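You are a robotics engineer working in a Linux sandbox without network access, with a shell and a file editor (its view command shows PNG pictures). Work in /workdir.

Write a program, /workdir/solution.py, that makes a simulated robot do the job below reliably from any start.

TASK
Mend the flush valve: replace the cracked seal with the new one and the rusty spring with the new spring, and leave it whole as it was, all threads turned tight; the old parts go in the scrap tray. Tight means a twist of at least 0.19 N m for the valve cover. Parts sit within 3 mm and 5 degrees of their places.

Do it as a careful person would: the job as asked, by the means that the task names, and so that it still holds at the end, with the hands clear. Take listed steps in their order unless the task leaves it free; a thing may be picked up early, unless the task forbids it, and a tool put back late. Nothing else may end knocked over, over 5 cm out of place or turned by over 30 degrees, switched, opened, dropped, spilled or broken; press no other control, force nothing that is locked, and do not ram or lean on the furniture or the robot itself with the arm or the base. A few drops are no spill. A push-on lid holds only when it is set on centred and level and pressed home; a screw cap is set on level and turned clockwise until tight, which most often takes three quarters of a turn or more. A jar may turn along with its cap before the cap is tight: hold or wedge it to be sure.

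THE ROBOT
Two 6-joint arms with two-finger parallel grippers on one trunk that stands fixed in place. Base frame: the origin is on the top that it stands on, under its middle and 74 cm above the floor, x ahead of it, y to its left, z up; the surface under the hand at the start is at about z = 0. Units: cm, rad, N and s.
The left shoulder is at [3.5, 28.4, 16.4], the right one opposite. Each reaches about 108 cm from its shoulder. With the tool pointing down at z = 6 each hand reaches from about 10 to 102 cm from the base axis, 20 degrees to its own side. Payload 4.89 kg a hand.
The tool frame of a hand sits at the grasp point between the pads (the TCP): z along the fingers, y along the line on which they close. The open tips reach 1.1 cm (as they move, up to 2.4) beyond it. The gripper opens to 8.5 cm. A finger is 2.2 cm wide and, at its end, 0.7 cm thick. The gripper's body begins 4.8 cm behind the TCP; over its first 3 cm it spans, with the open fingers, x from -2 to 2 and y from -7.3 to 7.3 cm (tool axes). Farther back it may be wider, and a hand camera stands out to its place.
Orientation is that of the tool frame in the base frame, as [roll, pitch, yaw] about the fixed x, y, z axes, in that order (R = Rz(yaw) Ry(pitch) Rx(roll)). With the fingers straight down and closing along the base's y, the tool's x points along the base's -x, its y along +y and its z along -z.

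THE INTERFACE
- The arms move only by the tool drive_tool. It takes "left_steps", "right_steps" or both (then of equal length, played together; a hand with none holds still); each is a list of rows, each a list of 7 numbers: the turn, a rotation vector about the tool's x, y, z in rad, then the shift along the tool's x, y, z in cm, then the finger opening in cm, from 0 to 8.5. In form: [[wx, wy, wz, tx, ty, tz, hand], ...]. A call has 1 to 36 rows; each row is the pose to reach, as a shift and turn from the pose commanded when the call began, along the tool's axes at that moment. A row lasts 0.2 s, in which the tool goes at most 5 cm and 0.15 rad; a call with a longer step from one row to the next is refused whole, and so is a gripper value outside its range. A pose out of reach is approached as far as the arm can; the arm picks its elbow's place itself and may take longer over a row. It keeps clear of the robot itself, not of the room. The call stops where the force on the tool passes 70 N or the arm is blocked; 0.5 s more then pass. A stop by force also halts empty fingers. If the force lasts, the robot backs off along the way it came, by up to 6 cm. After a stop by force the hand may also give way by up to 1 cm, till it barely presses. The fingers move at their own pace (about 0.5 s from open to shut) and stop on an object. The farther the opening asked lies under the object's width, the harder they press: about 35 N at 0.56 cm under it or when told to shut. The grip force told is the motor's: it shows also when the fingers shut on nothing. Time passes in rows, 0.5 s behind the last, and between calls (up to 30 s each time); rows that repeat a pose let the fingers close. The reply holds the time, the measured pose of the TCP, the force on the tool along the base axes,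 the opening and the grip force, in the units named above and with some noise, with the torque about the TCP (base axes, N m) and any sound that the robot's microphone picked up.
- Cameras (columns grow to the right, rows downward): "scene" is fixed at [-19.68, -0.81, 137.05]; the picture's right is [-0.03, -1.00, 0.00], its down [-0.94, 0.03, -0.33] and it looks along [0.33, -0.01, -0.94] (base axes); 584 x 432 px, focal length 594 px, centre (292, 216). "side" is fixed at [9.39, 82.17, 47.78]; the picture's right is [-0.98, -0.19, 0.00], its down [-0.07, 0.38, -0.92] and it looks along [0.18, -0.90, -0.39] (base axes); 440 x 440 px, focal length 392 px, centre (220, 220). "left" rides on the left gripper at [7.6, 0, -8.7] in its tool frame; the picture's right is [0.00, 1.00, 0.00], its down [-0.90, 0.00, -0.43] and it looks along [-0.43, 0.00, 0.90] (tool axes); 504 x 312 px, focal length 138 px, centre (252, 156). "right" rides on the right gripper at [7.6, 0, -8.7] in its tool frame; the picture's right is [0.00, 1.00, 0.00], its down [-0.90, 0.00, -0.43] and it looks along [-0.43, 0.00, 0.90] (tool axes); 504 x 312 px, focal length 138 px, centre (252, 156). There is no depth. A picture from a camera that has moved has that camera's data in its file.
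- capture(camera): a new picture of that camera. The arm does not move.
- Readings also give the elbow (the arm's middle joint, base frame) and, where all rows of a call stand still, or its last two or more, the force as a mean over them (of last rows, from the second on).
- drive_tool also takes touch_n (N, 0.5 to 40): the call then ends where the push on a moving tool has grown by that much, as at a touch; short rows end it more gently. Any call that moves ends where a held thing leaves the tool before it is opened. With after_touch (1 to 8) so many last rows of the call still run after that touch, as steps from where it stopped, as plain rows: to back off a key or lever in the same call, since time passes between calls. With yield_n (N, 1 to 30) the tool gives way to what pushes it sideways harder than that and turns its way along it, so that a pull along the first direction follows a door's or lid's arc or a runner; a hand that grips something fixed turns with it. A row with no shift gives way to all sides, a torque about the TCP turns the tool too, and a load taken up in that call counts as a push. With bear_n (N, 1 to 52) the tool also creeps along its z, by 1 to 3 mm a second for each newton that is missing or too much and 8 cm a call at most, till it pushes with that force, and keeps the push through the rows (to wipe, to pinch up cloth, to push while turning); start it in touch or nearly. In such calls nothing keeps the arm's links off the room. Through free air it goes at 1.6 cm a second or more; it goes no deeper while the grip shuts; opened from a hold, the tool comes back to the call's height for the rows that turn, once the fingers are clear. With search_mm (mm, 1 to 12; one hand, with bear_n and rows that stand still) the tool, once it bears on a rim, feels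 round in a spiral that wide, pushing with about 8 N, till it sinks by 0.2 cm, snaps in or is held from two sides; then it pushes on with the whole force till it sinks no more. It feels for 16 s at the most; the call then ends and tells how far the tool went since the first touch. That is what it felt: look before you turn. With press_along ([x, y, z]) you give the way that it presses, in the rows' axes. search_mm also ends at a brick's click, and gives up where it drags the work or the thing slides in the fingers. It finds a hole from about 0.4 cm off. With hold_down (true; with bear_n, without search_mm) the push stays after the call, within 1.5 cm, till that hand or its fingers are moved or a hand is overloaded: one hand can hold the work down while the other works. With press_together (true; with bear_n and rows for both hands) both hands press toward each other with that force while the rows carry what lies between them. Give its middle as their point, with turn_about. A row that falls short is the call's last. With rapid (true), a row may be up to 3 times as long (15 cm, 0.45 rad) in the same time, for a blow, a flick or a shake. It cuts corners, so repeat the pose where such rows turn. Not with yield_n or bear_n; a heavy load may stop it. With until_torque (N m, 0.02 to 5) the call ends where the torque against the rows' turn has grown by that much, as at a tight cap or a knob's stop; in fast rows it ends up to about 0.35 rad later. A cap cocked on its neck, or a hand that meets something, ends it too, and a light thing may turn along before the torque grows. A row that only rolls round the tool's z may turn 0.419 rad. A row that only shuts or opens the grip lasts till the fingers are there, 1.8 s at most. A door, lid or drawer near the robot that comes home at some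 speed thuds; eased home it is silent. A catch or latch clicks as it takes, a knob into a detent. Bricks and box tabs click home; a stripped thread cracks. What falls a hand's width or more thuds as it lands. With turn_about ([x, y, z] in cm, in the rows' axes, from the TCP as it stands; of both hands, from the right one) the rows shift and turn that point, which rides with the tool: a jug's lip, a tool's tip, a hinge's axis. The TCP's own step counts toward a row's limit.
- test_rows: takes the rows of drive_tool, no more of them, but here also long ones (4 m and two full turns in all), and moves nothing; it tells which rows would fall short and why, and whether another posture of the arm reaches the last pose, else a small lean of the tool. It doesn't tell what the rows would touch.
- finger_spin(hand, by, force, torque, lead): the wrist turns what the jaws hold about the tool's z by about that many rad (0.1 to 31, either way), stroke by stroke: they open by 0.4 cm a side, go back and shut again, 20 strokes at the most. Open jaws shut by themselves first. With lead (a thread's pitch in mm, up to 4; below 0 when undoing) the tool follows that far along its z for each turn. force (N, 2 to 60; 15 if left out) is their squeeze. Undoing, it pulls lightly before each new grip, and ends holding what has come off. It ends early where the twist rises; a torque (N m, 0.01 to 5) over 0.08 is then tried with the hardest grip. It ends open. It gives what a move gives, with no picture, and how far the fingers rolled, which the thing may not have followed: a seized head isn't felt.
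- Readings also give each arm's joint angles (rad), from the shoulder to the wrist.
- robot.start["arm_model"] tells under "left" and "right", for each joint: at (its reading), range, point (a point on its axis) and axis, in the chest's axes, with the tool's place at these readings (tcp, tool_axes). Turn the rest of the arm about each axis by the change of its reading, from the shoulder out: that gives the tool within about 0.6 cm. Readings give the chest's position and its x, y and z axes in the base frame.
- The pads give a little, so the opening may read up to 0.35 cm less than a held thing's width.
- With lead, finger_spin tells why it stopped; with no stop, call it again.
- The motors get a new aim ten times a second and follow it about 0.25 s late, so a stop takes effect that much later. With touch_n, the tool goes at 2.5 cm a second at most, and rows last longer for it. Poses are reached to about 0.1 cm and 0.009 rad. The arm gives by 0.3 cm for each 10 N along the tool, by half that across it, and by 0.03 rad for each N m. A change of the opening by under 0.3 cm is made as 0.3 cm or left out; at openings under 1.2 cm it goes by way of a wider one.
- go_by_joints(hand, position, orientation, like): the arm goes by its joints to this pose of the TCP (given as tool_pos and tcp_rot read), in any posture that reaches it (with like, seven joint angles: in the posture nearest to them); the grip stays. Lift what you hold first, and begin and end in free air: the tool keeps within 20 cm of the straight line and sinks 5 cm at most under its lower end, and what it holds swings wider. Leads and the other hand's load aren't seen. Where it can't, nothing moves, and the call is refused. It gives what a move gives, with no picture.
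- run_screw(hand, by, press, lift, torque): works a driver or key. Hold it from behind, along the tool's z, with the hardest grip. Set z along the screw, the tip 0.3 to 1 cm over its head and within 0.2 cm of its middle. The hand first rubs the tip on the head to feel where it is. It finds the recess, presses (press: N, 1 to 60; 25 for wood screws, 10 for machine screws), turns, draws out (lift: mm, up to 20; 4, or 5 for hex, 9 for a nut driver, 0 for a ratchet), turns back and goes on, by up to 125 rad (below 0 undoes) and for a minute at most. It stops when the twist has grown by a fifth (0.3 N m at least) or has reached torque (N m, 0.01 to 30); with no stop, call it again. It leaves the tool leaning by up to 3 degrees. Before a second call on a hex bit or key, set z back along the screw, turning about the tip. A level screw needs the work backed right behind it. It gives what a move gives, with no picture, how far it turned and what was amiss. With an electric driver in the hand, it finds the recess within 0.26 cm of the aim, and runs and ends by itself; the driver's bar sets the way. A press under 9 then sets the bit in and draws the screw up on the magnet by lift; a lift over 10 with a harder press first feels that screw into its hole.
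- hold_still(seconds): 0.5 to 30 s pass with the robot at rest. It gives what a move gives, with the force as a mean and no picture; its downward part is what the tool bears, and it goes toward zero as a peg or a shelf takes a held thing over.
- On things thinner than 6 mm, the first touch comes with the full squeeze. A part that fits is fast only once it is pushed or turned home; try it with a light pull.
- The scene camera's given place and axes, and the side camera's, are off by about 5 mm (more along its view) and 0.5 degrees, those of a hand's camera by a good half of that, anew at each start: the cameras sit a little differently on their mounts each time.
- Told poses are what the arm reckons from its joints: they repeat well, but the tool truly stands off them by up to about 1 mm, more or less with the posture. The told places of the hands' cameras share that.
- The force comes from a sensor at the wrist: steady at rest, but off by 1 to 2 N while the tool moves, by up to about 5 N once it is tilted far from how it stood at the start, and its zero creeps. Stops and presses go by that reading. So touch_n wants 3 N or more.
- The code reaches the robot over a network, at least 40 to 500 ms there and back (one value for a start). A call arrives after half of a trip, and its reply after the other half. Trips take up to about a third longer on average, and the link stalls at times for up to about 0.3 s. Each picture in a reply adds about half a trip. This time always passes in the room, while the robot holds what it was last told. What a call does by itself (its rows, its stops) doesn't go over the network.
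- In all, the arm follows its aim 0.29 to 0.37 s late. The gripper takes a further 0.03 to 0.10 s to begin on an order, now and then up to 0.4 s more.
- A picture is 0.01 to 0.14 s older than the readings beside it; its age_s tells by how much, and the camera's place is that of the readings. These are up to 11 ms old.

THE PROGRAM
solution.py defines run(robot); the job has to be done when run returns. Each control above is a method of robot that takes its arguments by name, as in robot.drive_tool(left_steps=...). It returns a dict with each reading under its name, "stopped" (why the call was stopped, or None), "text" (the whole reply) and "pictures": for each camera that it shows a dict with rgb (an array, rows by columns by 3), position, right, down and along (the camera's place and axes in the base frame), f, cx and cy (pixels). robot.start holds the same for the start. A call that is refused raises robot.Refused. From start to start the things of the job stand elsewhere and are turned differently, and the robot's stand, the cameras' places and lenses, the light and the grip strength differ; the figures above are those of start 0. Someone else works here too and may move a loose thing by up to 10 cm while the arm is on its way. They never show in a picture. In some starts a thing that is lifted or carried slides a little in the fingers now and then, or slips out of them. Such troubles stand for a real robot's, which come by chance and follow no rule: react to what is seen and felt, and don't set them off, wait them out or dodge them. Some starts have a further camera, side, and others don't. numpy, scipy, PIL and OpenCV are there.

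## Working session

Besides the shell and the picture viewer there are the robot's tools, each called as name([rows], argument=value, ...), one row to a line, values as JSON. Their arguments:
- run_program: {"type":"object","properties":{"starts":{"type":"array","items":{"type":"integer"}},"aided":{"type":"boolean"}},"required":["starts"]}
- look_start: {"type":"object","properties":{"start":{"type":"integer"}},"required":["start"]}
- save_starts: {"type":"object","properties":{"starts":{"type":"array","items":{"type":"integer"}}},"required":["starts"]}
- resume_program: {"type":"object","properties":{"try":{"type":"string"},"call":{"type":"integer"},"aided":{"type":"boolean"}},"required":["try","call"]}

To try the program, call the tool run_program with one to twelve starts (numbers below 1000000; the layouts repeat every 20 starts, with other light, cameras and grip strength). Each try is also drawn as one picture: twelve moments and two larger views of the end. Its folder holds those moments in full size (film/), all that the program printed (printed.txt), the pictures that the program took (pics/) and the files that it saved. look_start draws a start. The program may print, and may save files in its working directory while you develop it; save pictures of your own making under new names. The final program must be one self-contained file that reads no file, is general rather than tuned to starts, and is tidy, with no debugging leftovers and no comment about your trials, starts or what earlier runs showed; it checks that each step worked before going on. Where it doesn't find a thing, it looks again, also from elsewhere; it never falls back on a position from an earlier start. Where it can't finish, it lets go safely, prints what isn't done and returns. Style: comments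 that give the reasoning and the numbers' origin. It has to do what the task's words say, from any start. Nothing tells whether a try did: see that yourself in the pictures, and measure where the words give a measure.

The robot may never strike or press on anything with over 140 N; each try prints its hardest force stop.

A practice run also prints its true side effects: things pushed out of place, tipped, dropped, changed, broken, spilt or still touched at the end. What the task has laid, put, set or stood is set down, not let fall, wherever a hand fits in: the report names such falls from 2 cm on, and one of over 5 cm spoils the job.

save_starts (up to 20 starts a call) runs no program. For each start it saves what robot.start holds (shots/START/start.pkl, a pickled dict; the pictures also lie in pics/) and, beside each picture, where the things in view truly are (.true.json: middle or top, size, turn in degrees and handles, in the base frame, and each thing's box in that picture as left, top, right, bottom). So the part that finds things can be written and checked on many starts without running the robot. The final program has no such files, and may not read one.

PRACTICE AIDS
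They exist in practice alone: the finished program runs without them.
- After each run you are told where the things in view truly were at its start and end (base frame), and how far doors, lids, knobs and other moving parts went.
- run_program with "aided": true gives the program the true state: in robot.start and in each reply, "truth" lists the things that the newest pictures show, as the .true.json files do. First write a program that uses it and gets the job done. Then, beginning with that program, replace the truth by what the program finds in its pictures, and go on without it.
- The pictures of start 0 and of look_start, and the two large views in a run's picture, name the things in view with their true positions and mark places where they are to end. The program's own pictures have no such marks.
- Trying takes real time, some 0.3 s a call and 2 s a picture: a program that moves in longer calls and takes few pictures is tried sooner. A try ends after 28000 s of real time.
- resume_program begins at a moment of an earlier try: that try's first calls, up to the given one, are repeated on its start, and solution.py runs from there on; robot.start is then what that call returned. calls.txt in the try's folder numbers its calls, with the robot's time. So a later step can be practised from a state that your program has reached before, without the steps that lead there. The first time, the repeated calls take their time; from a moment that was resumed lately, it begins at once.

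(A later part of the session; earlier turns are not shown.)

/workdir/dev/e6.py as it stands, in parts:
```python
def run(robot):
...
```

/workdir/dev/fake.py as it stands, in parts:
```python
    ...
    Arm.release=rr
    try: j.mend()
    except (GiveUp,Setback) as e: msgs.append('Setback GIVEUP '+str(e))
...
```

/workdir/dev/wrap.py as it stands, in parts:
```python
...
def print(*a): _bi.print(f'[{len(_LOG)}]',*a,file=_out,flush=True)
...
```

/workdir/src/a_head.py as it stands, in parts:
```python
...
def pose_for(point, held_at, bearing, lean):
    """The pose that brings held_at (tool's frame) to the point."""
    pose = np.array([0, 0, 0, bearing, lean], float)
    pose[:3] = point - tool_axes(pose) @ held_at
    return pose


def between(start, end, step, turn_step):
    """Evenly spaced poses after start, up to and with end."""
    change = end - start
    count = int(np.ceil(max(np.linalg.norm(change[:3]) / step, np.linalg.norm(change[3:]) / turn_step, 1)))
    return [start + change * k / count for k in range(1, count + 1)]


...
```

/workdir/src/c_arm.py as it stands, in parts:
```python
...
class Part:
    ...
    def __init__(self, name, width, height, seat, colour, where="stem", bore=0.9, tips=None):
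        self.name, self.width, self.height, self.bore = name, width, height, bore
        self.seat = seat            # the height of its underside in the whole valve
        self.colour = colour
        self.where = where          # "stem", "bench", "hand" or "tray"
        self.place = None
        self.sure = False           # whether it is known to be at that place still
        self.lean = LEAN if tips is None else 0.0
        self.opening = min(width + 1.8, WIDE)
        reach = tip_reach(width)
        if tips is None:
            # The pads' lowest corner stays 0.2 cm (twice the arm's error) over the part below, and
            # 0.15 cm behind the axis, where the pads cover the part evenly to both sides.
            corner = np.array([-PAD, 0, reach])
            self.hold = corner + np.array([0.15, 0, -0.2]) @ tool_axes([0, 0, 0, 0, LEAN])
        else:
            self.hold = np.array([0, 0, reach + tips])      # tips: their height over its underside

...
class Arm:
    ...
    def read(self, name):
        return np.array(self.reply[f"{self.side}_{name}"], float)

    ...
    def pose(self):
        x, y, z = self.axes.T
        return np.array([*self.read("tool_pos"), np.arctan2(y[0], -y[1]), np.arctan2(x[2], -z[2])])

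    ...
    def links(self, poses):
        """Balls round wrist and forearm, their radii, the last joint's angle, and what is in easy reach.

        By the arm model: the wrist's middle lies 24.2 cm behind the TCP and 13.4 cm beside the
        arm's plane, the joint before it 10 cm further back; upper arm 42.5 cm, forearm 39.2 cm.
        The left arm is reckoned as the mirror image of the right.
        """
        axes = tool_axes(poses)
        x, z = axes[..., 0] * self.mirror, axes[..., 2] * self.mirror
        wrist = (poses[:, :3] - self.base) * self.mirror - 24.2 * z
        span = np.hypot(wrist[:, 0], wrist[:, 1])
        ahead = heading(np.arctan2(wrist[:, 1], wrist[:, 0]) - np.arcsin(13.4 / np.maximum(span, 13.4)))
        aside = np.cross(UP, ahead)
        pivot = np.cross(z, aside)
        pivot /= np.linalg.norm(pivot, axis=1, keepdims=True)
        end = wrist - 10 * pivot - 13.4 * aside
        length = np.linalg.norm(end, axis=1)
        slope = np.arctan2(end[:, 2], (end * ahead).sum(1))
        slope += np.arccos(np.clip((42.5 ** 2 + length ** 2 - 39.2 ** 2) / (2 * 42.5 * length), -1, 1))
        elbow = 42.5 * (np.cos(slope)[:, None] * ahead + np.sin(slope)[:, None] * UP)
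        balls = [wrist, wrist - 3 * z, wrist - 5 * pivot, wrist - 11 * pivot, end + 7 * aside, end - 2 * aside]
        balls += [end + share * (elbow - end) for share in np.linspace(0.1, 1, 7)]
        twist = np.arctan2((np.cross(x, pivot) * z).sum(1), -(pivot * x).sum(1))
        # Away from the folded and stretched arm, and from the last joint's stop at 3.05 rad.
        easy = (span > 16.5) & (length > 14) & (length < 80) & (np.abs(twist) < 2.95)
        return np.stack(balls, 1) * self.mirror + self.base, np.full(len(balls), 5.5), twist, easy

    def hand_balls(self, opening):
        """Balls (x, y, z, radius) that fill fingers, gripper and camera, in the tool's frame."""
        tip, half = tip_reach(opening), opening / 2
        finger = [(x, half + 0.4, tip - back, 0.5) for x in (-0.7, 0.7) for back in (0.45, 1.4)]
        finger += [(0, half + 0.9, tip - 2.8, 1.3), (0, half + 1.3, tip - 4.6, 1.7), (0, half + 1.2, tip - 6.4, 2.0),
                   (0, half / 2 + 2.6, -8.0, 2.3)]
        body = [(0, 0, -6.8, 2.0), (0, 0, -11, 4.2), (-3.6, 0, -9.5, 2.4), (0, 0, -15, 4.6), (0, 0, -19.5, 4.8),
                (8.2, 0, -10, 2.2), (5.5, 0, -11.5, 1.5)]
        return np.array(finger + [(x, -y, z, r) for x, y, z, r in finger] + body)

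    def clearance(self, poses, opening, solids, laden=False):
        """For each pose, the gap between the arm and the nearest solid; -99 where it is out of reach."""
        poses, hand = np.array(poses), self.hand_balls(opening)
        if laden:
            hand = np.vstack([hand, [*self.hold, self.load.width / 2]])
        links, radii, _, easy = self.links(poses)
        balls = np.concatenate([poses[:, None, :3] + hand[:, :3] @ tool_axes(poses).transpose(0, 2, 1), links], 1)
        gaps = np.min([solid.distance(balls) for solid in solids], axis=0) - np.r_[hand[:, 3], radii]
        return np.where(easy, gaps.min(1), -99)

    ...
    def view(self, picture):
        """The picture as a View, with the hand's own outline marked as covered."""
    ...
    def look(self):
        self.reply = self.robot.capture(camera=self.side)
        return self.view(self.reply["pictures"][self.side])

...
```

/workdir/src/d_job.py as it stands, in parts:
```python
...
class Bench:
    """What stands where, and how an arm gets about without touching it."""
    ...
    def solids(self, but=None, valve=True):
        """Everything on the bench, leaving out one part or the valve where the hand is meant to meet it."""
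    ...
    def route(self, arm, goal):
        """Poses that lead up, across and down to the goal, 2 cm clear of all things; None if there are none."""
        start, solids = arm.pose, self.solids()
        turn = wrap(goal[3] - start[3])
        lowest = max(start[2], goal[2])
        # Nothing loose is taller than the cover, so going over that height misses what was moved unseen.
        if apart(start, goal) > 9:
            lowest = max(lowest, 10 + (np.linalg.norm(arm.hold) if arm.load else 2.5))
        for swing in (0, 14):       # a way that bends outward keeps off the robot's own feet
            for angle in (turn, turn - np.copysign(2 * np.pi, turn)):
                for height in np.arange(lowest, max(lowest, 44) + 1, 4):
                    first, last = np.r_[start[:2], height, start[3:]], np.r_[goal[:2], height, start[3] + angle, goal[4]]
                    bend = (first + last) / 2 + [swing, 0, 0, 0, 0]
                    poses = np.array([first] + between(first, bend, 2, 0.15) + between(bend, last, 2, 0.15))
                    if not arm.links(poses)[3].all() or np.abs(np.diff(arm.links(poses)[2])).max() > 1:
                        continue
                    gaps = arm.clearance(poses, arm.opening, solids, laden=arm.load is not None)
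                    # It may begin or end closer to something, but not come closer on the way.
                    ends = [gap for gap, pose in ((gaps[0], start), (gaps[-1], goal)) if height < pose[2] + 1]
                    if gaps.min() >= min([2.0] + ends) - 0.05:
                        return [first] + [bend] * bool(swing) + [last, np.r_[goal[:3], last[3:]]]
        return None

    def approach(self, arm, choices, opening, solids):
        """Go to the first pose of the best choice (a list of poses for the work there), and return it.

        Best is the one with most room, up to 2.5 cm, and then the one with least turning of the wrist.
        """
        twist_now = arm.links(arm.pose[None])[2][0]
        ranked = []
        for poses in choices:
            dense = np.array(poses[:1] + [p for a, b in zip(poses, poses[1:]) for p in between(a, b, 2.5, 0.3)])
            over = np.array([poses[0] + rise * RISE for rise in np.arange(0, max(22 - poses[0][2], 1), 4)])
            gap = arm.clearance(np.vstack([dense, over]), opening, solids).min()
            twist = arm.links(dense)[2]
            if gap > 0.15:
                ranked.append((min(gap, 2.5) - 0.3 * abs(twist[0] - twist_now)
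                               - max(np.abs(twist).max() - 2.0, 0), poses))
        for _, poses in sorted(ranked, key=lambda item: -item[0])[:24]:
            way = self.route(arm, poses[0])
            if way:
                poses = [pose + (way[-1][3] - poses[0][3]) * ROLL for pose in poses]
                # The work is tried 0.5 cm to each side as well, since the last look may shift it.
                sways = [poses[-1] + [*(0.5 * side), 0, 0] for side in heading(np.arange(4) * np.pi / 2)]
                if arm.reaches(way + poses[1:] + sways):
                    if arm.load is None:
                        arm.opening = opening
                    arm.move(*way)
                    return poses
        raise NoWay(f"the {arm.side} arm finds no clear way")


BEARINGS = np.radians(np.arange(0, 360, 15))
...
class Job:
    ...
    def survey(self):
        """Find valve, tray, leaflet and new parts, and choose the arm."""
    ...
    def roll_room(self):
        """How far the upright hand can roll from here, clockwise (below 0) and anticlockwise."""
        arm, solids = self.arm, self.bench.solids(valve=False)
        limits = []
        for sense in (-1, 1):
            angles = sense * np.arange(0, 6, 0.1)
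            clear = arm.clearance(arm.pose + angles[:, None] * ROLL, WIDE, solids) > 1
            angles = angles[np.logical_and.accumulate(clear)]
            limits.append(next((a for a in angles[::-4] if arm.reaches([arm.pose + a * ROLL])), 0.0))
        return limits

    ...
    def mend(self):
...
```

```bash
cd /workdir; sed -i 's/np.arange(0, max(22 - poses\[0\]\[2\], 1), 4)/np.arange(0, max(34 - poses[0][2], 1), 4)/' src/d_job.py
cat > /tmp/dbg2.py <<'E'
import sys
src=open('dev/fake.py').read()
src=src.replace("    try: j.mend()","""    p=j.new_spring; S=b.solids(p); _p(b.leaflet,p.place,b.valve)
    for be in BEARINGS:
        low=pose_for(p.place,p.hold,be,p.lean)
        _p(round(np.degrees(be)),[(i,round(float(g),1)) for i,g in enumerate(j.arm.clearance([low],p.opening,[s])[0] for s in S) if -99<g<0.5])
    sys.exit()
    try: j.mend()""")
exec(src)
E
python3 /tmp/dbg2.py 10; python3 dev/fake.py $(seq 0 19) | cut -c1-200
```

```text
(array([55., -3.,  0.]), np.float64(0.13943951023931958)) [30.6 -9.6  0. ] (array([24.3, -5. ,  0. ]), 1.5707963267948966)
0 [(6, -1.7), (7, -2.0), (8, -3.9), (9, -2.7)]
15 [(5, 0.3), (6, -1.7), (7, -1.2), (8, -2.5), (9, -1.3)]
30 []
45 []
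60 []
75 []
90 [(5, -0.6)]
105 [(5, -0.6)]
120 [(5, -0.5)]
135 [(5, -0.0)]
150 [(5, 0.2), (7, 0.1)]
165 [(5, 0.4), (7, -0.5)]
180 [(7, -1.2)]
195 [(5, 0.3), (7, -2.1)]
210 [(5, 0.2), (7, -2.5)]
225 [(5, -0.1), (7, -3.3)]
240 [(5, -0.5), (6, 0.2), (7, -3.3), (8, 0.2)]
255 [(5, -0.6), (6, -0.6), (7, -3.0), (8, -0.6)]
270 [(5, -0.6), (6, -1.7), (7, -2.3), (8, -2.2), (9, -1.0)]
285 [(5, -0.6), (6, -1.7), (7, -1.6), (8, -3.8), (9, -2.6)]
300 [(5, -0.6), (6, -1.7), (7, -2.7), (8, -3.9), (9, -2.7)]
315 [(5, -0.4), (6, -2.9), (7, -3.3), (8, -5.9), (9, -4.7)]
330 [(5, 0.1), (6, -2.9), (7, -3.3), (8, -6.2), (9, -5.0)]
345 [(5, 0.4), (6, -1.8), (7, -2.8), (8, -4.3), (9, -3.1)]
0 14 t 348 calls 140 cpu 2 [[19, -14], [40, 22], [15, 13], [29, 12], [26, -12]] []
1 14 t 348 calls 140 cpu 2 [[22, -19], [33, -27], [20, 8], [34, 7], [13, -13]] []
2 14 t 348 calls 140 cpu 2 [[18, -2], [9, -14], [33, -3], [26, -29], [34, -37]] []
3 14 t 374 calls 141 cpu 2 [[27, 2], [34, -43], [18, 3], [31, -21], [6, -14]] []
4 14 t 387 calls 151 cpu 3 [[15, -14], [37, -17], [15, 13], [29, 12], [35, -3], [31, -29]] ['Setback: the right arm finds no clear way.']
5 6 t 187 calls 69 cpu 2 [[19, -14], [34, -12], [28, 12], [36, 7], [25, -22], [19, 14]] ['Setback: the right arm finds no clear way.', 'Setback GIVEUP the right arm finds no clear way']
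6 14 t 355 calls 140 cpu 2 [[29, 7], [34, -26], [16, 8], [34, -13], [8, -13]] []
7 14 t 357 calls 140 cpu 2 [[18, 3], [40, 0], [27, 3], [34, -22], [11, -13]] []
8 14 t 382 calls 150 cpu 3 [[29, 12], [35, -15], [15, 13], [37, 6], [14, -15], [23, -22]] ['Setback: the right arm finds no clear way.']
9 14 t 350 calls 140 cpu 2 [[18, -2], [38, -39], [33, -3], [11, -13], [39, -26]] []
10 10 t 268 calls 106 cpu 2 [[24, -19], [37, -21], [20, 8], [34, 7], [14, 15]] ['Setback: the right arm finds no clear way.', 'Setback: the left arm finds no clear way.', 'Setback: the right arm finds
11 14 t 349 calls 140 cpu 2 [[17, 8], [41, -23], [33, 7], [14, -15], [14, 17]] []
12 14 t 350 calls 140 cpu 2 [[24, -9], [12, 19], [27, 18], [33, -10], [14, -11]] []
13 14 t 355 calls 140 cpu 2 [[29, -22], [37, -40], [28, 2], [19, 3], [6, -14]] []
14 14 t 353 calls 140 cpu 2 [[29, -7], [27, -21], [28, 17], [19, 18], [35, 14]] []
15 14 t 351 calls 140 cpu 2 [[24, 17], [14, -15], [15, 18], [29, -5], [28, -15]] []
16 14 t 347 calls 140 cpu 2 [[39, 2], [41, 16], [30, -8], [17, -7], [17, 17]] []
17 14 t 348 calls 140 cpu 2 [[14, 11], [32, -21], [33, 12], [24, 13], [13, -9]] []
18 14 t 354 calls 140 cpu 2 [[18, -2], [9, -14], [31, -28], [34, -3], [41, 6]] []
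19 14 t 350 calls 140 cpu 2 [[29, -3], [28, -32], [20, -2], [36, -9], [38, 1]] []
```

```bash
cd /workdir; cat > /tmp/dbg3.py <<'E'
import sys
src=open('dev/fake.py').read()
src=src.replace("    try: j.mend()","""    ap=Bench.approach
    def ap2(s,arm,choices,opening,solids):
        try: return ap(s,arm,choices,opening,solids)
        except NoWay:
            _p('NOWAY',j.done,sys._getframe(1).f_code.co_name,np.round(arm.pose,1),s.tray,[ (p.name,np.round(p.place,1)) for p in s.parts if p.where=='tray'])
            _p([round(float(arm.clearance(np.array(c),opening,solids).min()),1) for c in choices]); 
            _p([round(float(arm.clearance(np.array(c)*[1,1,0,1,1]+34*RISE,opening,solids).min()),1) for c in choices]); raise
    Bench.approach=ap2
    try: j.mend()""")
exec(src)
E
for k in 4 5 8; do python3 /tmp/dbg3.py $k | cut -c1-400; done
```

```text
NOWAY 6 scrap [12.2 27.  14.5 -0.   0.7] (array([22.8, 27. ,  0. ]), 1.5707963267948966) [('rusty spring', array([22.8, 25. , -0.2]))]
[-5.6, -2.1, -0.7, -0.7, -0.1, 0.5, 0.6, -2.5, -1.8, -0.7, -4.0, -99.0, -5.1, -1.4, 0.0, 0.1, 0.7, 0.5, 0.6, -2.8, -2.7, 0.1, -3.5, -99.0, -2.7, 0.5, -0.1, -0.3, -0.7, -99.0, -99.0, -3.5, -5.4, -0.3, -0.1, -99.0, -1.7, 0.5, -0.1, -0.7, -1.2, -99.0, -99.0, -3.3, -5.4, -0.7, -0.1, -99.0]
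[18.1, 19.4, 19.2, 18.3, -99.0, -99.0, -99.0, -99.0, 17.2, 17.8, 13.8, -99.0, 17.7, 18.6, 18.5, 17.6, -99.0, -99.0, -99.0, -99.0, 16.7, 17.2, 14.3, -99.0, 15.5, 16.2, 16.7, 15.8, -99.0, -99.0, -99.0, -99.0, 15.6, 15.7, 15.0, -99.0, 14.8, 15.6, 16.3, 15.3, -99.0, -99.0, -99.0, -99.0, 15.4, 15.2, 14.5, -99.0]
4 14 t 387 calls 151 cpu 3 [[15, -14], [37, -17], [15, 13], [29, 12], [35, -3], [31, -29]] ['Setback: the right arm finds no clear way.']
NOWAY 6 scrap [12.2 27.  14.5  0.   0.7] (array([22.8, 27. ,  0. ]), 1.5707963267948966) [('rusty spring', array([22.8, 25. , -0.2]))]
[-5.6, -2.1, -0.7, -0.7, -0.1, 0.5, 0.6, -2.5, -1.8, -0.7, -4.0, -99.0, -5.1, -1.4, 0.0, 0.1, 0.7, 0.5, 0.6, -2.8, -2.7, 0.1, -3.5, -99.0, -2.7, 0.5, -0.1, -0.3, -0.0, -99.0, -99.0, -3.5, -5.4, -0.3, -0.1, -99.0, -1.7, 0.5, -0.1, -0.7, -0.7, -99.0, -99.0, -3.3, -5.4, -0.7, -0.1, -99.0]
[18.1, 19.4, 19.2, 18.3, -99.0, -99.0, -99.0, -99.0, 17.2, 17.8, 13.8, -99.0, 17.7, 18.6, 18.5, 17.6, -99.0, -99.0, -99.0, -99.0, 16.7, 17.2, 14.3, -99.0, 15.5, 16.2, 16.7, 15.8, -99.0, -99.0, -99.0, -99.0, 15.6, 15.7, 15.0, -99.0, 14.8, 15.6, 16.3, 15.3, -99.0, -99.0, -99.0, -99.0, 15.4, 15.2, 14.5, -99.0]
NOWAY 6 rest [19.  14.7  2.  -1.6  0.7] (array([22.8, 27. ,  0. ]), 1.5707963267948966) [('rusty spring', array([22.8, 25. , -0.2]))]
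[26.6]
[14.9]
5 6 t 187 calls 69 cpu 2 [[19, -14], [34, -12], [28, 12], [36, 7], [25, -22], [19, 14]] ['Setback: the right arm finds no clear way.', 'Setback GIVEUP the right arm finds no clear way']
NOWAY 6 scrap [12.2 27.  14.5 -0.   0.7] (array([22.8, 27. ,  0. ]), 1.5707963267948966) [('rusty spring', array([22.8, 25. , -0.2]))]
[-5.6, -2.1, -0.7, -0.7, -0.1, 0.5, 0.6, -2.5, -1.8, -0.7, -4.0, -99.0, -5.1, -1.4, 0.0, 0.1, 0.7, 0.5, 0.6, -2.8, -2.7, 0.1, -3.5, -99.0, -2.7, 0.5, -0.1, -0.3, -0.0, -99.0, -99.0, -3.5, -5.4, -0.3, -0.1, -99.0, -1.7, 0.5, -0.1, -0.7, -0.7, -99.0, -99.0, -3.3, -5.4, -0.7, -0.1, -99.0]
[18.1, 19.4, 19.2, 18.3, -99.0, -99.0, -99.0, -99.0, 17.2, 17.8, 13.8, -99.0, 17.7, 18.6, 18.5, 17.6, -99.0, -99.0, -99.0, -99.0, 16.7, 17.2, 14.3, -99.0, 15.5, 16.2, 16.7, 15.8, -99.0, -99.0, -99.0, -99.0, 15.6, 15.7, 15.0, -99.0, 14.8, 15.6, 16.3, 15.3, -99.0, -99.0, -99.0, -99.0, 15.4, 15.2, 14.5, -99.0]
8 14 t 382 calls 150 cpu 3 [[29, 12], [35, -15], [15, 13], [37, 6], [14, -15], [23, -22]] ['Setback: the right arm finds no clear way.']
```

```bash
cd /workdir; python3 - <<'E'
import re
p='src/c_arm.py'; s=open(p).read()
s=s.replace("the last joint's angle, and what is in easy reach.","the last joint's angle, and the reach to spare.")
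s=s.replace("""        # Away from the folded and stretched arm, and from the last joint's stop at 3.05 rad.
        easy = (span > 16.5) & (length > 14) & (length < 80) & (np.abs(twist) < 2.95)
        return np.stack(balls, 1) * self.mirror + self.base, np.full(len(balls), 5.5), twist, easy""",
"""        # To the folded or stretched arm, or to the last joint's stop at 3.05 rad (0.1 rad counts as 1 cm).
        spare = np.min([span - 15.5, length - 13, 81 - length, 10 * (3.05 - np.abs(twist))], axis=0)
        return np.stack(balls, 1) * self.mirror + self.base, np.full(len(balls), 5.5), twist, spare""")
s=s.replace("links, radii, _, easy = self.links(poses)","links, radii, _, spare = self.links(poses)").replace("np.where(easy, gaps.min(1), -99)","np.where(spare > 0, gaps.min(1), -99)")
open(p,'w').write(s)
p='src/d_job.py'; s=open(p).read()
a=s.index("        for swing in (0, 14):"); b=s.index("    def approach(")
s=s[:a]+'''        for swing in (0, 14):       # a way that bends outward keeps off the robot's own feet
            for angle in (turn, turn - np.copysign(2 * np.pi, turn)):
                end = np.r_[goal[:3], start[3] + angle, goal[4]]
                for height in np.arange(lowest, max(lowest, 44) + 1, 4):
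                    first, last = arm.raised(start, height), arm.raised(end, height)
                    bend = arm.raised((first + last) / 2 + [swing, 0, 0, 0, 0], height)
                    poses = np.array([first] + between(first, bend, 2, 0.15) + between(bend, last, 2, 0.15))
                    gaps = arm.clearance(poses, arm.opening, solids, laden=arm.load is not None)
                    # It may begin or end closer to something, but not come closer on the way.
                    ends = [gap for gap, pose in ((gaps[0], start), (gaps[-1], end)) if height < pose[2] + 1]
                    unbroken = np.abs(np.diff(arm.links(poses)[2])).max() < 1
                    if unbroken and gaps.min() >= max(min([2.0] + ends), -1) - 0.05:
                        return [first] + [bend] * (not np.allclose(bend, (first + last) / 2)) + [last, end]
        return None

'''+s[b:]
s=s.replace("np.arange(0, max(34 - poses[0][2], 1), 4)","np.arange(0, max(22 - poses[0][2], 1), 4)")
s=s.replace("""            twist = arm.links(dense)[2]
            if gap > 0.15:""","""            twist, spare = arm.links(dense)[2:]
            if gap > 0.15 and spare.min() > 1.5:""")
s=s.replace("""            clear = arm.clearance(arm.pose + angles[:, None] * ROLL, WIDE, solids) > 1
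""","""            poses = arm.pose + angles[:, None] * ROLL
            clear = (arm.clearance(poses, WIDE, solids) > 1) & (arm.links(poses)[3] > 1)
""")
open(p,'w').write(s)
p='src/c_arm.py'; s=open(p).read()
s=s.replace('''    def hand_balls(''','''    def raised(self, pose, height):
        """The pose lifted to that height, or as far toward it as is in easy reach."""
        poses = np.linspace(pose, pose + (height - pose[2]) * RISE, 16)
        return poses[max(np.flatnonzero(self.links(poses)[3] > 1), default=0)]

    def hand_balls(''')
s=s.replace("self.opening = min(width + 1.8, WIDE)","self.opening = width + 1.4")
open(p,'w').write(s)
E
python3 dev/fake.py $(seq 0 19) | cut -c1-200
```

```text
0 14 t 352 calls 140 cpu 2 [[19, -14], [40, 22], [15, 13], [29, 12], [26, -12]] []
1 14 t 354 calls 140 cpu 2 [[22, -19], [33, -27], [20, 8], [34, 7], [13, -13]] []
2 14 t 352 calls 140 cpu 2 [[18, -2], [9, -14], [33, -3], [26, -29], [34, -37]] []
3 14 t 377 calls 142 cpu 2 [[27, 2], [34, -43], [18, 3], [31, -21], [6, -14]] []
4 14 t 353 calls 140 cpu 2 [[15, -14], [37, -17], [15, 13], [29, 12], [35, -3]] []
5 14 t 355 calls 140 cpu 2 [[19, -14], [34, -12], [28, 12], [36, 7], [25, -22]] []
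6 14 t 359 calls 140 cpu 2 [[29, 7], [34, -26], [16, 8], [34, -13], [8, -13]] []
7 14 t 358 calls 140 cpu 2 [[18, 3], [40, 0], [27, 3], [34, -22], [11, -13]] []
8 14 t 354 calls 140 cpu 2 [[29, 12], [35, -15], [15, 13], [37, 6], [14, -15]] []
9 14 t 355 calls 140 cpu 2 [[18, -2], [38, -39], [33, -3], [11, -13], [39, -26]] []
10 10 t 271 calls 106 cpu 2 [[24, -19], [37, -21], [20, 8], [34, 7], [14, 15]] ['Setback: the right arm finds no clear way.', 'Setback: the left arm finds no clear way.', 'Setback: the right arm finds
11 14 t 354 calls 140 cpu 2 [[17, 8], [41, -23], [33, 7], [14, -15], [14, 17]] []
12 14 t 353 calls 140 cpu 2 [[24, -9], [12, 19], [27, 18], [33, -10], [14, -11]] []
13 14 t 360 calls 140 cpu 2 [[29, -22], [37, -40], [28, 2], [19, 3], [6, -14]] []
14 14 t 356 calls 140 cpu 2 [[29, -7], [27, -21], [28, 17], [19, 18], [35, 14]] []
15 14 t 356 calls 140 cpu 2 [[24, 17], [14, -15], [15, 18], [29, -5], [28, -15]] []
16 14 t 351 calls 140 cpu 2 [[39, 2], [41, 16], [30, -8], [17, -7], [17, 17]] []
17 14 t 353 calls 140 cpu 3 [[14, 11], [32, -21], [33, 12], [24, 13], [13, -9]] []
18 14 t 359 calls 140 cpu 2 [[18, -2], [9, -14], [31, -28], [34, -3], [41, 6]] []
19 14 t 355 calls 140 cpu 2 [[29, -3], [28, -32], [20, -2], [36, -9], [38, 1]] []
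```

```bash
cd /workdir; cat src/*.py dev/wrap.py > solution.py
```

```text
(no output)
```

run_program(starts=[0,1,2,3,16,7], aided=true)

```text
start 0: the program ran to its end; ended at 10 s after 9 calls; force stops 0; side effects: none; picture: runs/010_start0/film.png
truly, at the start (base frame, cm): new seal middle [9.9, -20.9, 0.5], turned 164.0 degrees; new spring middle [16.2, -30.9, 1.0], turned -36.0 degrees; valve cover middle [19.3, 0.0, 11.5], turned -90.0 degrees; push button middle [19.3, 0.0, 17.6], turned -90.0 degrees; scrap top [22.8, 27.0, 0.4], turned -90.0 degrees; leaflet middle [44.5, -13.8, 13.3], turned -108.0 degrees
truly, at the end (base frame, cm): new seal middle [9.9, -20.9, 0.5], turned 164.0 degrees; new spring middle [16.2, -30.9, 1.0], turned -36.0 degrees; valve cover middle [19.3, 0.0, 11.5], turned -90.0 degrees; push button middle [19.3, 0.0, 17.6], turned -90.0 degrees; scrap top [22.8, 27.0, 0.4], turned -90.0 degrees; leaflet middle [44.5, -13.8, 13.3], turned -108.0 degrees; scrap tray middle [22.8, 27.0, 1.5], turned -90.0 degrees
CRASH
real 10 cpu 1 ['']

start 1: the program ran to its end; ended at 10 s after 8 calls; force stops 0; side effects: none; picture: runs/010_start1/film.png
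truly, at the start (base frame, cm): new seal middle [10.0, -22.8, 0.5], turned 114.0 degrees; new spring middle [29.9, -14.7, 1.0], turned 59.0 degrees; valve cover middle [24.3, -5.0, 11.5], turned -90.0 degrees; push button middle [24.3, -5.0, 17.6], turned -90.0 degrees; scrap top [27.8, 22.0, 0.4], turned -90.0 degrees; leaflet middle [58.8, -12.0, 13.3], turned -91.0 degrees
truly, at the end (base frame, cm): new seal middle [10.0, -22.8, 0.5], turned 114.0 degrees; new spring middle [29.9, -14.7, 1.0], turned 59.0 degrees; valve cover middle [24.3, -5.0, 11.5], turned -90.0 degrees; push button middle [24.3, -5.0, 17.6], turned -90.0 degrees; scrap top [27.8, 22.0, 0.4], turned -90.0 degrees; scrap tray middle [27.8, 22.0, 1.5], turned -90.0 degrees; leaflet middle [58.8, -12.0, 13.3], turned -91.0 degrees
CRASH
real 12 cpu 1 ['']

start 2: the program ran to its end; ended at 11 s after 9 calls; force stops 0; side effects: none; picture: runs/010_start2/film.png
truly, at the start (base frame, cm): new seal middle [34.9, -26.9, 0.5], turned 67.0 degrees; new spring middle [22.5, -40.6, 1.0], turned 78.0 degrees; valve cover middle [24.3, -15.0, 11.5], turned -90.0 degrees; push button middle [24.3, -15.0, 17.6], turned -90.0 degrees; scrap top [27.8, 12.0, 0.4], turned -90.0 degrees; leaflet middle [58.0, -16.8, 13.3], turned -82.0 degrees
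truly, at the end (base frame, cm): new seal middle [34.9, -26.9, 0.5], turned 67.0 degrees; new spring middle [22.5, -40.6, 1.0], turned 78.0 degrees; valve cover middle [24.3, -15.0, 11.5], turned -90.0 degrees; push button middle [24.3, -15.0, 17.6], turned -90.0 degrees; scrap top [27.8, 12.0, 0.4], turned -90.0 degrees; scrap tray middle [27.8, 12.0, 1.5], turned -90.0 degrees; leaflet middle [58.0, -16.8, 13.3], turned -82.0 degrees
CRASH
real 11 cpu 1 ['']

start 3: the program ran to its end; ended at 14 s after 9 calls; force stops 0; side effects: none; picture: runs/010_start3/film.png
truly, at the start (base frame, cm): new seal middle [22.9, -21.9, 0.5], turned -173.0 degrees; new spring middle [28.3, -28.7, 1.0], turned 45.0 degrees; valve cover middle [19.3, -10.0, 11.5], turned -90.0 degrees; push button middle [19.3, -10.0, 17.6], turned -90.0 degrees; scrap top [22.8, 17.0, 0.4], turned -90.0 degrees; leaflet middle [48.9, -9.9, 13.3], turned -84.0 degrees
truly, at the end (base frame, cm): new seal middle [22.9, -21.9, 0.5], turned -173.0 degrees; new spring middle [28.3, -28.7, 1.0], turned 45.0 degrees; valve cover middle [19.3, -10.0, 11.5], turned -90.0 degrees; push button middle [19.3, -10.0, 17.6], turned -90.0 degrees; scrap top [22.8, 17.0, 0.4], turned -90.0 degrees; leaflet middle [48.9, -9.9, 13.3], turned -84.0 degrees; scrap tray middle [22.8, 17.0, 1.5], turned -90.0 degrees
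CRASH
real 13 cpu 2 ['']

start 16: the program ran to its end; ended at 13 s after 8 calls; force stops 0; side effects: none; picture: runs/010_start16/film.png
truly, at the start (base frame, cm): new seal middle [25.6, 21.9, 0.5], turned -78.0 degrees; new spring middle [10.5, 8.3, 1.0], turned 60.0 degrees; valve cover middle [25.7, 5.0, 11.5], turned 90.0 degrees; push button middle [25.7, 5.0, 17.6], turned 90.0 degrees; scrap top [22.2, -22.0, 0.4], turned 90.0 degrees
truly, at the end (base frame, cm): new seal middle [25.6, 21.9, 0.5], turned -78.0 degrees; new spring middle [10.5, 8.3, 1.0], turned 60.0 degrees; valve cover middle [25.7, 5.0, 11.5], turned 90.0 degrees; push button middle [25.7, 5.0, 17.6], turned 90.0 degrees; scrap top [22.2, -22.0, 0.4], turned 90.0 degrees; scrap tray middle [22.2, -22.0, 1.5], turned 90.0 degrees; leaflet middle [-16.4, 7.3, 13.3], turned 89.0 degrees
CRASH
real 12 cpu 1 ['']

start 7: the program ran to its end; ended at 10 s after 8 calls; force stops 0; side effects: none; picture: runs/010_start7/film.png
truly, at the start (base frame, cm): new seal middle [21.2, -20.4, 0.5], turned 22.0 degrees; new spring middle [28.8, -28.7, 1.0], turned -166.0 degrees; valve cover middle [24.3, -10.0, 11.5], turned -90.0 degrees; push button middle [24.3, -10.0, 17.6], turned -90.0 degrees; scrap top [27.8, 17.0, 0.4], turned -90.0 degrees; leaflet middle [60.0, -6.4, 13.3], turned -105.0 degrees; scrap tray middle [27.8, 17.0, 1.5], turned -90.0 degrees
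truly, at the end (base frame, cm): new seal middle [21.2, -20.4, 0.5], turned 22.0 degrees; new spring middle [28.8, -28.7, 1.0], turned -166.0 degrees; valve cover middle [24.3, -10.0, 11.5], turned -90.0 degrees; push button middle [24.3, -10.0, 17.6], turned -90.0 degrees; scrap top [27.8, 17.0, 0.4], turned -90.0 degrees; scrap tray middle [27.8, 17.0, 1.5], turned -90.0 degrees; leaflet middle [60.0, -6.4, 13.3], turned -105.0 degrees
CRASH
real 10 cpu 1 ['']
```

```bash
cd /workdir; tail -22 runs/010_start0/log.txt; ls runs/010_start0; python3 - <<'E'
import pickle
s,L=pickle.load(open('runs/010_start0/log.pkl','rb'))
print(L[-1]['n'],list(L[-1]['o'].keys())); print(list(L[-1]['o']['pictures'].values())[0].keys()); print(list(L[-2]['o'].keys()))
E
```

```text
  File "solution.py", line 1151, in run
    job.mend()
    ~~~~~~~~^^
  File "solution.py", line 1140, in mend
    self.survey()
    ~~~~~~~~~~~^^
  File "solution.py", line 827, in survey
    close = self.gauge()
  File "solution.py", line 861, in gauge
    views.append(arm.look())
                 ~~~~~~~~^^
  File "solution.py", line 572, in look
    return self.view(self.reply["pictures"][self.side])
           ~~~~~~~~~^^^^^^^^^^^^^^^^^^^^^^^^^^^^^^^^^^^
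  File "solution.py", line 559, in view
    opening = float(self.read("finger_gap"))
                    ~~~~~~~~~^^^^^^^^^^^^^^
  File "solution.py", line 402, in read
    return np.array(self.reply[f"{self.side}_{name}"], float)
                    ~~~~~~~~~~^^^^^^^^^^^^^^^^^^^^^^^
KeyError: 'right_finger_gap'

calls.txt
film
film.png
log.pkl
log.txt
pics
printed.txt
solution.py
capture ['stopped', 'taken', 'truth', 'pictures']
dict_keys(['position', 'right', 'down', 'along', 'f', 'cx', 'cy', 'age_s', 'rgb'])
['stopped', 'time_s', 'left_tool_pos', 'left_tcp_rot', 'left_wrist_force', 'left_torque', 'left_finger_gap', 'left_gripper_force', 'left_joint angles', 'left_elbow', 'right_tool_pos', 'right_tcp_rot', 'right_wrist_force', 'right_torque', 'right_finger_gap', 'right_gripper_force', 'right_joint angles', 'right_elbow', "right joints allow a turn about the tool's z of", 'chest position', 'chest axes', 'truth', 'pictures']
```

```bash
cd /workdir; python3 - <<'E'
import pickle
s,L=pickle.load(open('runs/010_start0/log.pkl','rb'))
for e in L: print(e['n'],e['st'],{k:v for k,v in e['o'].items() if 'allow' in k or k in('right_joint angles','taken') or 'short' in k})
p='src/c_arm.py'; s=open(p).read()
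s=s.replace("""        self.reply = self.robot.capture(camera=self.side)
        return self.view(self.reply["pictures"][self.side])""","""        return self.view(self.robot.capture(camera=self.side)["pictures"][self.side])""")
open(p,'w').write(s)
E
cat src/*.py dev/wrap.py > solution.py
```

```text
test_rows ['survey', 'rest', 'approach', 'reaches'] {}
drive_tool ['survey', 'rest', 'approach', 'move'] {'right_joint angles': [0.311, -0.073, 0.0, 1.417, 1.344, 1.571, 0.309], "left joints allow a turn about the tool's z of": [2.967, -2.967]}
test_rows ['survey', 'gauge', 'approach', 'reaches'] {}
drive_tool ['survey', 'gauge', 'approach', 'move'] {'right_joint angles': [0.93, -0.127, 0.0, 1.976, 1.845, 1.567, 0.405], "right joints allow a turn about the tool's z of": [2.618, -3.316]}
test_rows ['survey', 'gauge', 'roll_room', 'reaches'] {}
test_rows ['survey', 'gauge', 'roll_room', 'reaches'] {'right hand would fall short': 'row 6 (row 6: joint 6 at its end (1 is at the shoulder); short by 0.2 cm and 0.314 rad; another posture of the arm reaches the last pose)'}
test_rows ['survey', 'gauge', 'roll_room', 'reaches'] {}
drive_tool ['survey', 'gauge', 'roll'] {'right_joint angles': [0.934, -0.124, 0.0, 1.976, 1.848, 1.574, -2.149], "right joints allow a turn about the tool's z of": [5.061, -0.873]}
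capture ['survey', 'gauge', 'look'] {'taken': ''}
```

run_program(starts=[0,1,3,16], aided=true)

```text
start 0: the program ran to its end; ended at 14 s after 15 calls; force stops 0; side effects: none; picture: runs/011_start0/film.png
truly, at the start (base frame, cm): new seal middle [9.9, -20.9, 0.5], turned 164.0 degrees; new spring middle [16.2, -30.9, 1.0], turned -36.0 degrees; valve cover middle [19.3, 0.0, 11.5], turned -90.0 degrees; push button middle [19.3, 0.0, 17.6], turned -90.0 degrees; scrap top [22.8, 27.0, 0.4], turned -90.0 degrees; leaflet middle [44.5, -13.8, 13.3], turned -108.0 degrees
truly, at the end (base frame, cm): new seal middle [9.9, -20.9, 0.5], turned 164.0 degrees; new spring middle [16.2, -30.9, 1.0], turned -36.0 degrees; valve cover middle [19.3, 0.0, 11.5], turned -90.0 degrees; push button middle [19.3, 0.0, 17.6], turned -90.0 degrees; scrap top [22.8, 27.0, 0.4], turned -90.0 degrees; leaflet middle [44.5, -13.8, 13.3], turned -108.0 degrees; scrap tray middle [22.8, 27.0, 1.5], turned -90.0 degrees
CRASH
real 20 cpu 2 ['']

start 1: the program ran to its end; ended at 16 s after 14 calls; force stops 0; side effects: none; picture: runs/011_start1/film.png
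truly, at the start (base frame, cm): new seal middle [10.0, -22.8, 0.5], turned 114.0 degrees; new spring middle [29.9, -14.7, 1.0], turned 59.0 degrees; valve cover middle [24.3, -5.0, 11.5], turned -90.0 degrees; push button middle [24.3, -5.0, 17.6], turned -90.0 degrees; scrap top [27.8, 22.0, 0.4], turned -90.0 degrees; leaflet middle [58.8, -12.0, 13.3], turned -91.0 degrees
truly, at the end (base frame, cm): new seal middle [10.0, -22.8, 0.5], turned 114.0 degrees; new spring middle [29.9, -14.7, 1.0], turned 59.0 degrees; valve cover middle [24.3, -5.0, 11.5], turned -90.0 degrees; push button middle [24.3, -5.0, 17.6], turned -90.0 degrees; scrap top [27.8, 22.0, 0.4], turned -90.0 degrees; scrap tray middle [27.8, 22.0, 1.5], turned -90.0 degrees; leaflet middle [58.8, -12.0, 13.3], turned -91.0 degrees
CRASH
real 20 cpu 2 ['']

start 3: the program ran to its end; ended at 22 s after 15 calls; force stops 0; side effects: none; picture: runs/011_start3/film.png
truly, at the start (base frame, cm): new seal middle [22.9, -21.9, 0.5], turned -173.0 degrees; new spring middle [28.3, -28.7, 1.0], turned 45.0 degrees; valve cover middle [19.3, -10.0, 11.5], turned -90.0 degrees; push button middle [19.3, -10.0, 17.6], turned -90.0 degrees; scrap top [22.8, 17.0, 0.4], turned -90.0 degrees; leaflet middle [48.9, -9.9, 13.3], turned -84.0 degrees
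truly, at the end (base frame, cm): new seal middle [22.9, -21.9, 0.5], turned -173.0 degrees; new spring middle [28.3, -28.7, 1.0], turned 45.0 degrees; valve cover middle [19.3, -10.0, 11.5], turned -90.0 degrees; push button middle [19.3, -10.0, 17.6], turned -90.0 degrees; scrap top [22.8, 17.0, 0.4], turned -90.0 degrees; leaflet middle [48.9, -9.9, 13.3], turned -84.0 degrees; scrap tray middle [22.8, 17.0, 1.5], turned -90.0 degrees
CRASH
real 28 cpu 2 ['']

start 16: the program ran to its end; ended at 20 s after 14 calls; force stops 0; side effects: none; picture: runs/011_start16/film.png
truly, at the start (base frame, cm): new seal middle [25.6, 21.9, 0.5], turned -78.0 degrees; new spring middle [10.5, 8.3, 1.0], turned 60.0 degrees; valve cover middle [25.7, 5.0, 11.5], turned 90.0 degrees; push button middle [25.7, 5.0, 17.6], turned 90.0 degrees; scrap top [22.2, -22.0, 0.4], turned 90.0 degrees
truly, at the end (base frame, cm): new seal middle [25.6, 21.9, 0.5], turned -78.0 degrees; new spring middle [10.5, 8.3, 1.0], turned 60.0 degrees; valve cover middle [25.7, 5.0, 11.5], turned 90.0 degrees; push button middle [25.7, 5.0, 17.6], turned 90.0 degrees; scrap top [22.2, -22.0, 0.4], turned 90.0 degrees; scrap tray middle [22.2, -22.0, 1.5], turned 90.0 degrees; leaflet middle [-16.4, 7.3, 13.3], turned 89.0 degrees
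CRASH
real 25 cpu 2 ['']
```

```bash
cd /workdir; tail -12 runs/011_start0/log.txt
cat > dev/replay.py <<'E'
# Replays a try's logged replies into the current source, to debug the perception and planning offline.
import pickle,glob,sys
exec(''.join(open(f).read() for f in sorted(glob.glob('src/*.py'))))
np.set_printoptions(precision=2,suppress=True,linewidth=200)
class End(Exception): pass
def load(d):
    s,L=pickle.load(open(f'runs/{d}/log.pkl','rb'))
    for e in L:
        for p in e['o']['pictures'].values(): p['rgb']=cv2.imdecode(p['rgb'],1)
    return s,L
class Replay:
    class Refused(Exception): pass
    def __init__(s,d): s.start,s.L=load(d); s.k=0
    def __getattr__(s,n):
        def call(**kw):
            while n!='test_rows' and s.k<len(s.L) and s.L[s.k]['n']=='test_rows': s.k+=1
            if s.k>=len(s.L): raise End('log ends')
            if n=='test_rows' and s.L[s.k]['n']!=n: return dict(text='')
            e=s.L[s.k]; s.k+=1
            if e['n']!=n: raise End(f'diverged at {s.k}: {n} vs {e["n"]}')
            return dict(e['o'],text=' '.join(e['o']))
        return call
if __name__=='__main__':
    r=Replay(sys.argv[1])
    try: run(r)
    except End as e: print(e)
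E
```

```text
                         ~~~~~~~~^^^
    return self.f(x, *self.args, **self.kwargs)
           ~~~~~~^^^^^^^^^^^^^^^^^^^^^^^^^^^^^^
  File "solution.py", line 590, in misfit
    axes, eye = corrected(*told, x)
                ~~~~~~~~~^^^^^^^^^^
  File "solution.py", line 191, in corrected
    return Rotation.from_rotvec(mount[:3]).as_matrix() @ axes, eye + mount[3:] @ axes
                                                                     ~~~~~~~~~~^~~~~~
ValueError: matmul: Input operand 1 has a mismatch in its core dimension 0, with gufunc signature (n?,k),(k,m?)->(n?,m?) (size 3 is different from 8)
```

```bash
cd /workdir; sed -i 's/eye + mount\[3:\] @ axes/eye + mount[3:6] @ axes/' src/b_vision.py
cat > /tmp/t.py <<'E'
exec(open('dev/replay.py').read().split("if __name__")[0])
for d in sys.argv[1:]:
    r=Replay(d); j=Job(r); j.survey(); T={t['name']:t for t in r.start['truth']}
    print(d,len(j.arm.bolts),j.arm.stems[0]-T['valve cover']['centre'],j.bench.valve[1],j.arm.mount*[100,100,100,1,1,1],j.bench.pipe_sides,j.new_seal.place,j.new_spring.place,j.bench.leaflet,j.bench.tray)
E
python3 /tmp/t.py 011_start0 011_start1 011_start3 011_start16
python3 - <<'E'
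exec(open('dev/replay.py').read().split("if __name__")[0])
d=pickle.load(open('runs/008_start1/piston1.pkl','rb')); print(d.keys())
E
cat dev/e5.py
```

```text
011_start0 8 [  0.02   0.06 -11.5 ] 1.5702111766526377 [-0.11 -0.01 -0.01  0.02 -0.01 -0.26] [-1] [ 10.01 -20.75   0.  ] [ 16.29 -30.29   0.  ] (array([ 42., -13.,   0.]), np.float64(5.968745796940267)) (array([23.5, 26.5,  0. ]), np.float64(1.5707963267948966))
011_start1 11 [ -0.09  -0.04 -11.5 ] 1.573211817479024 [ 0.01 -0.08 -0.04 -0.02 -0.11  0.22] [-1] [ 10.03 -22.97   0.  ] [ 29.11 -14.84   0.  ] (array([ 56., -12.,   0.]), np.float64(-0.03499999999999999)) (array([28. , 21.5,  0. ]), np.float64(1.5707963267948966))
011_start3 9 [  0.02   0.07 -11.5 ] 1.5771966246375841 [-0.1   0.12  0.   -0.25 -0.1   0.15] [-1] [ 23.07 -21.8    0.  ] [ 28.32 -28.18   0.  ] (array([ 46., -10.,   0.]), np.float64(0.10500000000000001)) (array([22.5, 17. ,  0. ]), np.float64(1.5707963267948966))
011_start16 10 [  0.04   0.03 -11.5 ] 1.576721172409558 [ 0.12 -0.07 -0.06 -0.07  0.15  0.05] [1] [25.36 21.91  0.  ] [10.74  8.16  0.  ] (array([-14.,   7.,   0.]), np.float64(3.106592653589793)) (array([ 22.5, -22. ,   0. ]), np.float64(1.5707963267948966))
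dict_keys(['position', 'right', 'down', 'along', 'f', 'cx', 'cy', 'age_s', 'rgb', 'truth', 'tp', 'tR'])
def ext(g): return 2.4-5.715+np.sqrt(5.715**2-(g/2-0.55)**2)
def run(robot):
    a=Arm(robot,'right'); a.take(robot.hold_still(seconds=0.5)); a.show('begin'); tr(a.o,['cover','button'])
    v=np.array([24.3,-5,0]); Z=np.array([0,0,1.])
    a.move(v+[0,0,27]); 
    q=a.o['right_joint angles']; print(q)
    yaw=q[0]-q[6]
    a.move(None,down(yaw/2)); a.move(None,down(0)); print(a.o['right_joint angles'])
    t=np.radians(38); R=down(0,-t)
    P=np.array([33,-27,0.])
    a.move(P+Z*27)
    for RR,low in ((down(),0),(R,-1.1)):
        for g in (8.5,5.5,3.8,1.8):
            p0=P-RR@[low,0,ext(g)]
            a.move(p0+Z*1.5,RR,gap=g,hold=1); a.move(p0+Z*0.5,RR); f0=a.F[2]
            a.move(p0-Z*0.7,RR,step=0.06,touch_n=3); print('gap',g,'tilt',low,'z err',a.p[2]-p0[2],'F',a.F[2]-f0)
        a.move(P+Z*6)
    def tcp(xy,zlow,g): return np.array([xy[0]+0.15,xy[1],zlow])-R@[-1.1,0,ext(g)]
    parts=[('retainer',14,2.5,(36,-22)),('rusty',12.3,1.8,(36,-31)),('strainer',10.9,3.0,(29,-24)),('piston',9.5,3.5,(29,-33)),('cracked',8.5,3.8,(22,-24))]
    a.move(P+Z*24); a.move(tcp(v,19,5),R,gap=6); a.snap('top0')
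    for n,z,d,xy in parts:
        a.move(tcp(v,19,d),R,gap=d+1.5); a.move(tcp(v,z+0.2,d),R,touch_n=4); a.show(n+' at'); a.snap(n+'0')
        a.grip(0); a.show('grip'); tr(a.o,[n])
        a.move(a.p+Z*0.6,step=0.1); a.show('pull'); tr(a.o,[n])
        a.move(tcp(v,18.3,d),R,touch_n=10); a.show('off'); tr(a.o,[n]); a.snap(n+'1')
        a.move(tcp(xy,18.3,d),R); a.move(tcp(xy,1.2,d),R); a.move(tcp(xy,-0.3,d),R,step=0.1,touch_n=3); a.show('set')
        a.grip(d+1.5); tr(a.o,[n]); a.move(tcp(xy,4,d),R); a.snap(n+'2'); a.move(tcp(xy,19,d),R)
    a.move(tcp(v,19,5),R,gap=6); a.snap('top1'); a.move(tcp(v,10,5),R,gap=6); a.snap('top2');  a.move(tcp(v,22,5),R)
    a.move(v+Z*24,down(),gap=8.5); a.move(v+Z*14.5,down()); a.snap('top3'); a.snap('s2','side'); a.move(v+Z*24)
```

```bash
cd /workdir; cat src/*.py dev/wrap.py > solution.py
```

```text
(no output)
```

run_program(starts=[0,1,3,16], aided=true)

```text
start 0: the program ran to its end; ended at 114 s after 101 calls; force stops 0; side effects: fv cover is still touched; picture: runs/012_start0/film.png
truly, at the start (base frame, cm): new seal middle [9.9, -20.9, 0.5], turned 164.0 degrees; new spring middle [16.2, -30.9, 1.0], turned -36.0 degrees; valve cover middle [19.3, 0.0, 11.5], turned -90.0 degrees; push button middle [19.3, 0.0, 17.6], turned -90.0 degrees; scrap top [22.8, 27.0, 0.4], turned -90.0 degrees; leaflet middle [44.5, -13.8, 13.3], turned -108.0 degrees
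truly, at the end (base frame, cm): new seal middle [9.9, -20.9, 0.5], turned 164.0 degrees; new spring middle [16.2, -30.9, 1.0], turned -36.0 degrees; valve cover middle [20.3, -1.0, 20.5], turned 41.0 degrees; push button middle [19.0, -14.1, 1.2], turned -90.0 degrees; scrap top [22.8, 27.0, 0.4], turned -90.0 degrees; leaflet middle [44.5, -13.8, 13.3], turned -108.0 degrees; scrap tray middle [22.8, 27.0, 1.5], turned -90.0 degrees
real 167 cpu 3 ["[101] Giving up: the spring retainer can't be brought to the bench."]

start 1: the program ran to its end; ended at 118 s after 78 calls; force stops 0; side effects: fv cover is still touched; picture: runs/012_start1/film.png
truly, at the start (base frame, cm): new seal middle [10.0, -22.8, 0.5], turned 114.0 degrees; new spring middle [29.9, -14.7, 1.0], turned 59.0 degrees; valve cover middle [24.3, -5.0, 11.5], turned -90.0 degrees; push button middle [24.3, -5.0, 17.6], turned -90.0 degrees; scrap top [27.8, 22.0, 0.4], turned -90.0 degrees; leaflet middle [58.8, -12.0, 13.3], turned -91.0 degrees
truly, at the end (base frame, cm): new seal middle [10.0, -22.8, 0.5], turned 114.0 degrees; new spring middle [29.9, -14.7, 1.0], turned 59.0 degrees; valve cover middle [25.2, -6.0, 20.6], turned 42.0 degrees; push button middle [17.0, 8.0, 1.2], turned -75.0 degrees; scrap top [27.8, 22.0, 0.4], turned -90.0 degrees; scrap tray middle [27.8, 22.0, 1.5], turned -90.0 degrees; leaflet middle [58.8, -12.0, 13.3], turned -91.0 degrees
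real 153 cpu 3 ["[78] Giving up: the spring retainer can't be brought to the bench."]

start 3: the program ran to its end; ended at 149 s after 79 calls; force stops 0; side effects: fv cover is still touched; picture: runs/012_start3/film.png
truly, at the start (base frame, cm): new seal middle [22.9, -21.9, 0.5], turned -173.0 degrees; new spring middle [28.3, -28.7, 1.0], turned 45.0 degrees; valve cover middle [19.3, -10.0, 11.5], turned -90.0 degrees; push button middle [19.3, -10.0, 17.6], turned -90.0 degrees; scrap top [22.8, 17.0, 0.4], turned -90.0 degrees; leaflet middle [48.9, -9.9, 13.3], turned -84.0 degrees
truly, at the end (base frame, cm): new seal middle [22.9, -21.9, 0.5], turned -173.0 degrees; new spring middle [28.3, -28.7, 1.0], turned 45.0 degrees; valve cover middle [20.2, -10.9, 20.8], turned 42.0 degrees; push button middle [24.0, 3.0, 1.2], turned -90.0 degrees; scrap top [22.8, 17.0, 0.4], turned -90.0 degrees; leaflet middle [48.9, -9.9, 13.3], turned -84.0 degrees; scrap tray middle [22.8, 17.0, 1.5], turned -90.0 degrees
real 187 cpu 3 ["[79] Giving up: the spring retainer can't be brought to the bench."]

start 16: the program ran to its end; ended at 136 s after 79 calls; force stops 0; side effects: fv cover is still touched; picture: runs/012_start16/film.png
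truly, at the start (base frame, cm): new seal middle [25.6, 21.9, 0.5], turned -78.0 degrees; new spring middle [10.5, 8.3, 1.0], turned 60.0 degrees; valve cover middle [25.7, 5.0, 11.5], turned 90.0 degrees; push button middle [25.7, 5.0, 17.6], turned 90.0 degrees; scrap top [22.2, -22.0, 0.4], turned 90.0 degrees
truly, at the end (base frame, cm): new seal middle [25.6, 21.9, 0.5], turned -78.0 degrees; piston middle [25.7, 5.0, 10.2], turned 90.0 degrees; strainer middle [25.7, 5.0, 11.5], turned 90.0 degrees; new spring middle [10.5, 8.3, 1.0], turned 60.0 degrees; spring retainer middle [25.7, 5.0, 14.5], turned 90.0 degrees; valve cover middle [25.3, 4.7, 20.1], turned 117.0 degrees; push button middle [39.0, 2.0, 1.2], turned 105.0 degrees; cracked seal middle [25.7, 5.0, 9.0], turned 90.0 degrees; rusty spring middle [25.7, 5.0, 13.0], turned 90.0 degrees; scrap top [22.2, -22.0, 0.4], turned 90.0 degrees; scrap tray middle [22.2, -22.0, 1.5], turned 90.0 degrees; leaflet middle [-16.4, 7.3, 13.3], turned 89.0 degrees
real 182 cpu 3 ["[79] Giving up: the spring retainer can't be brought to the bench."]
```

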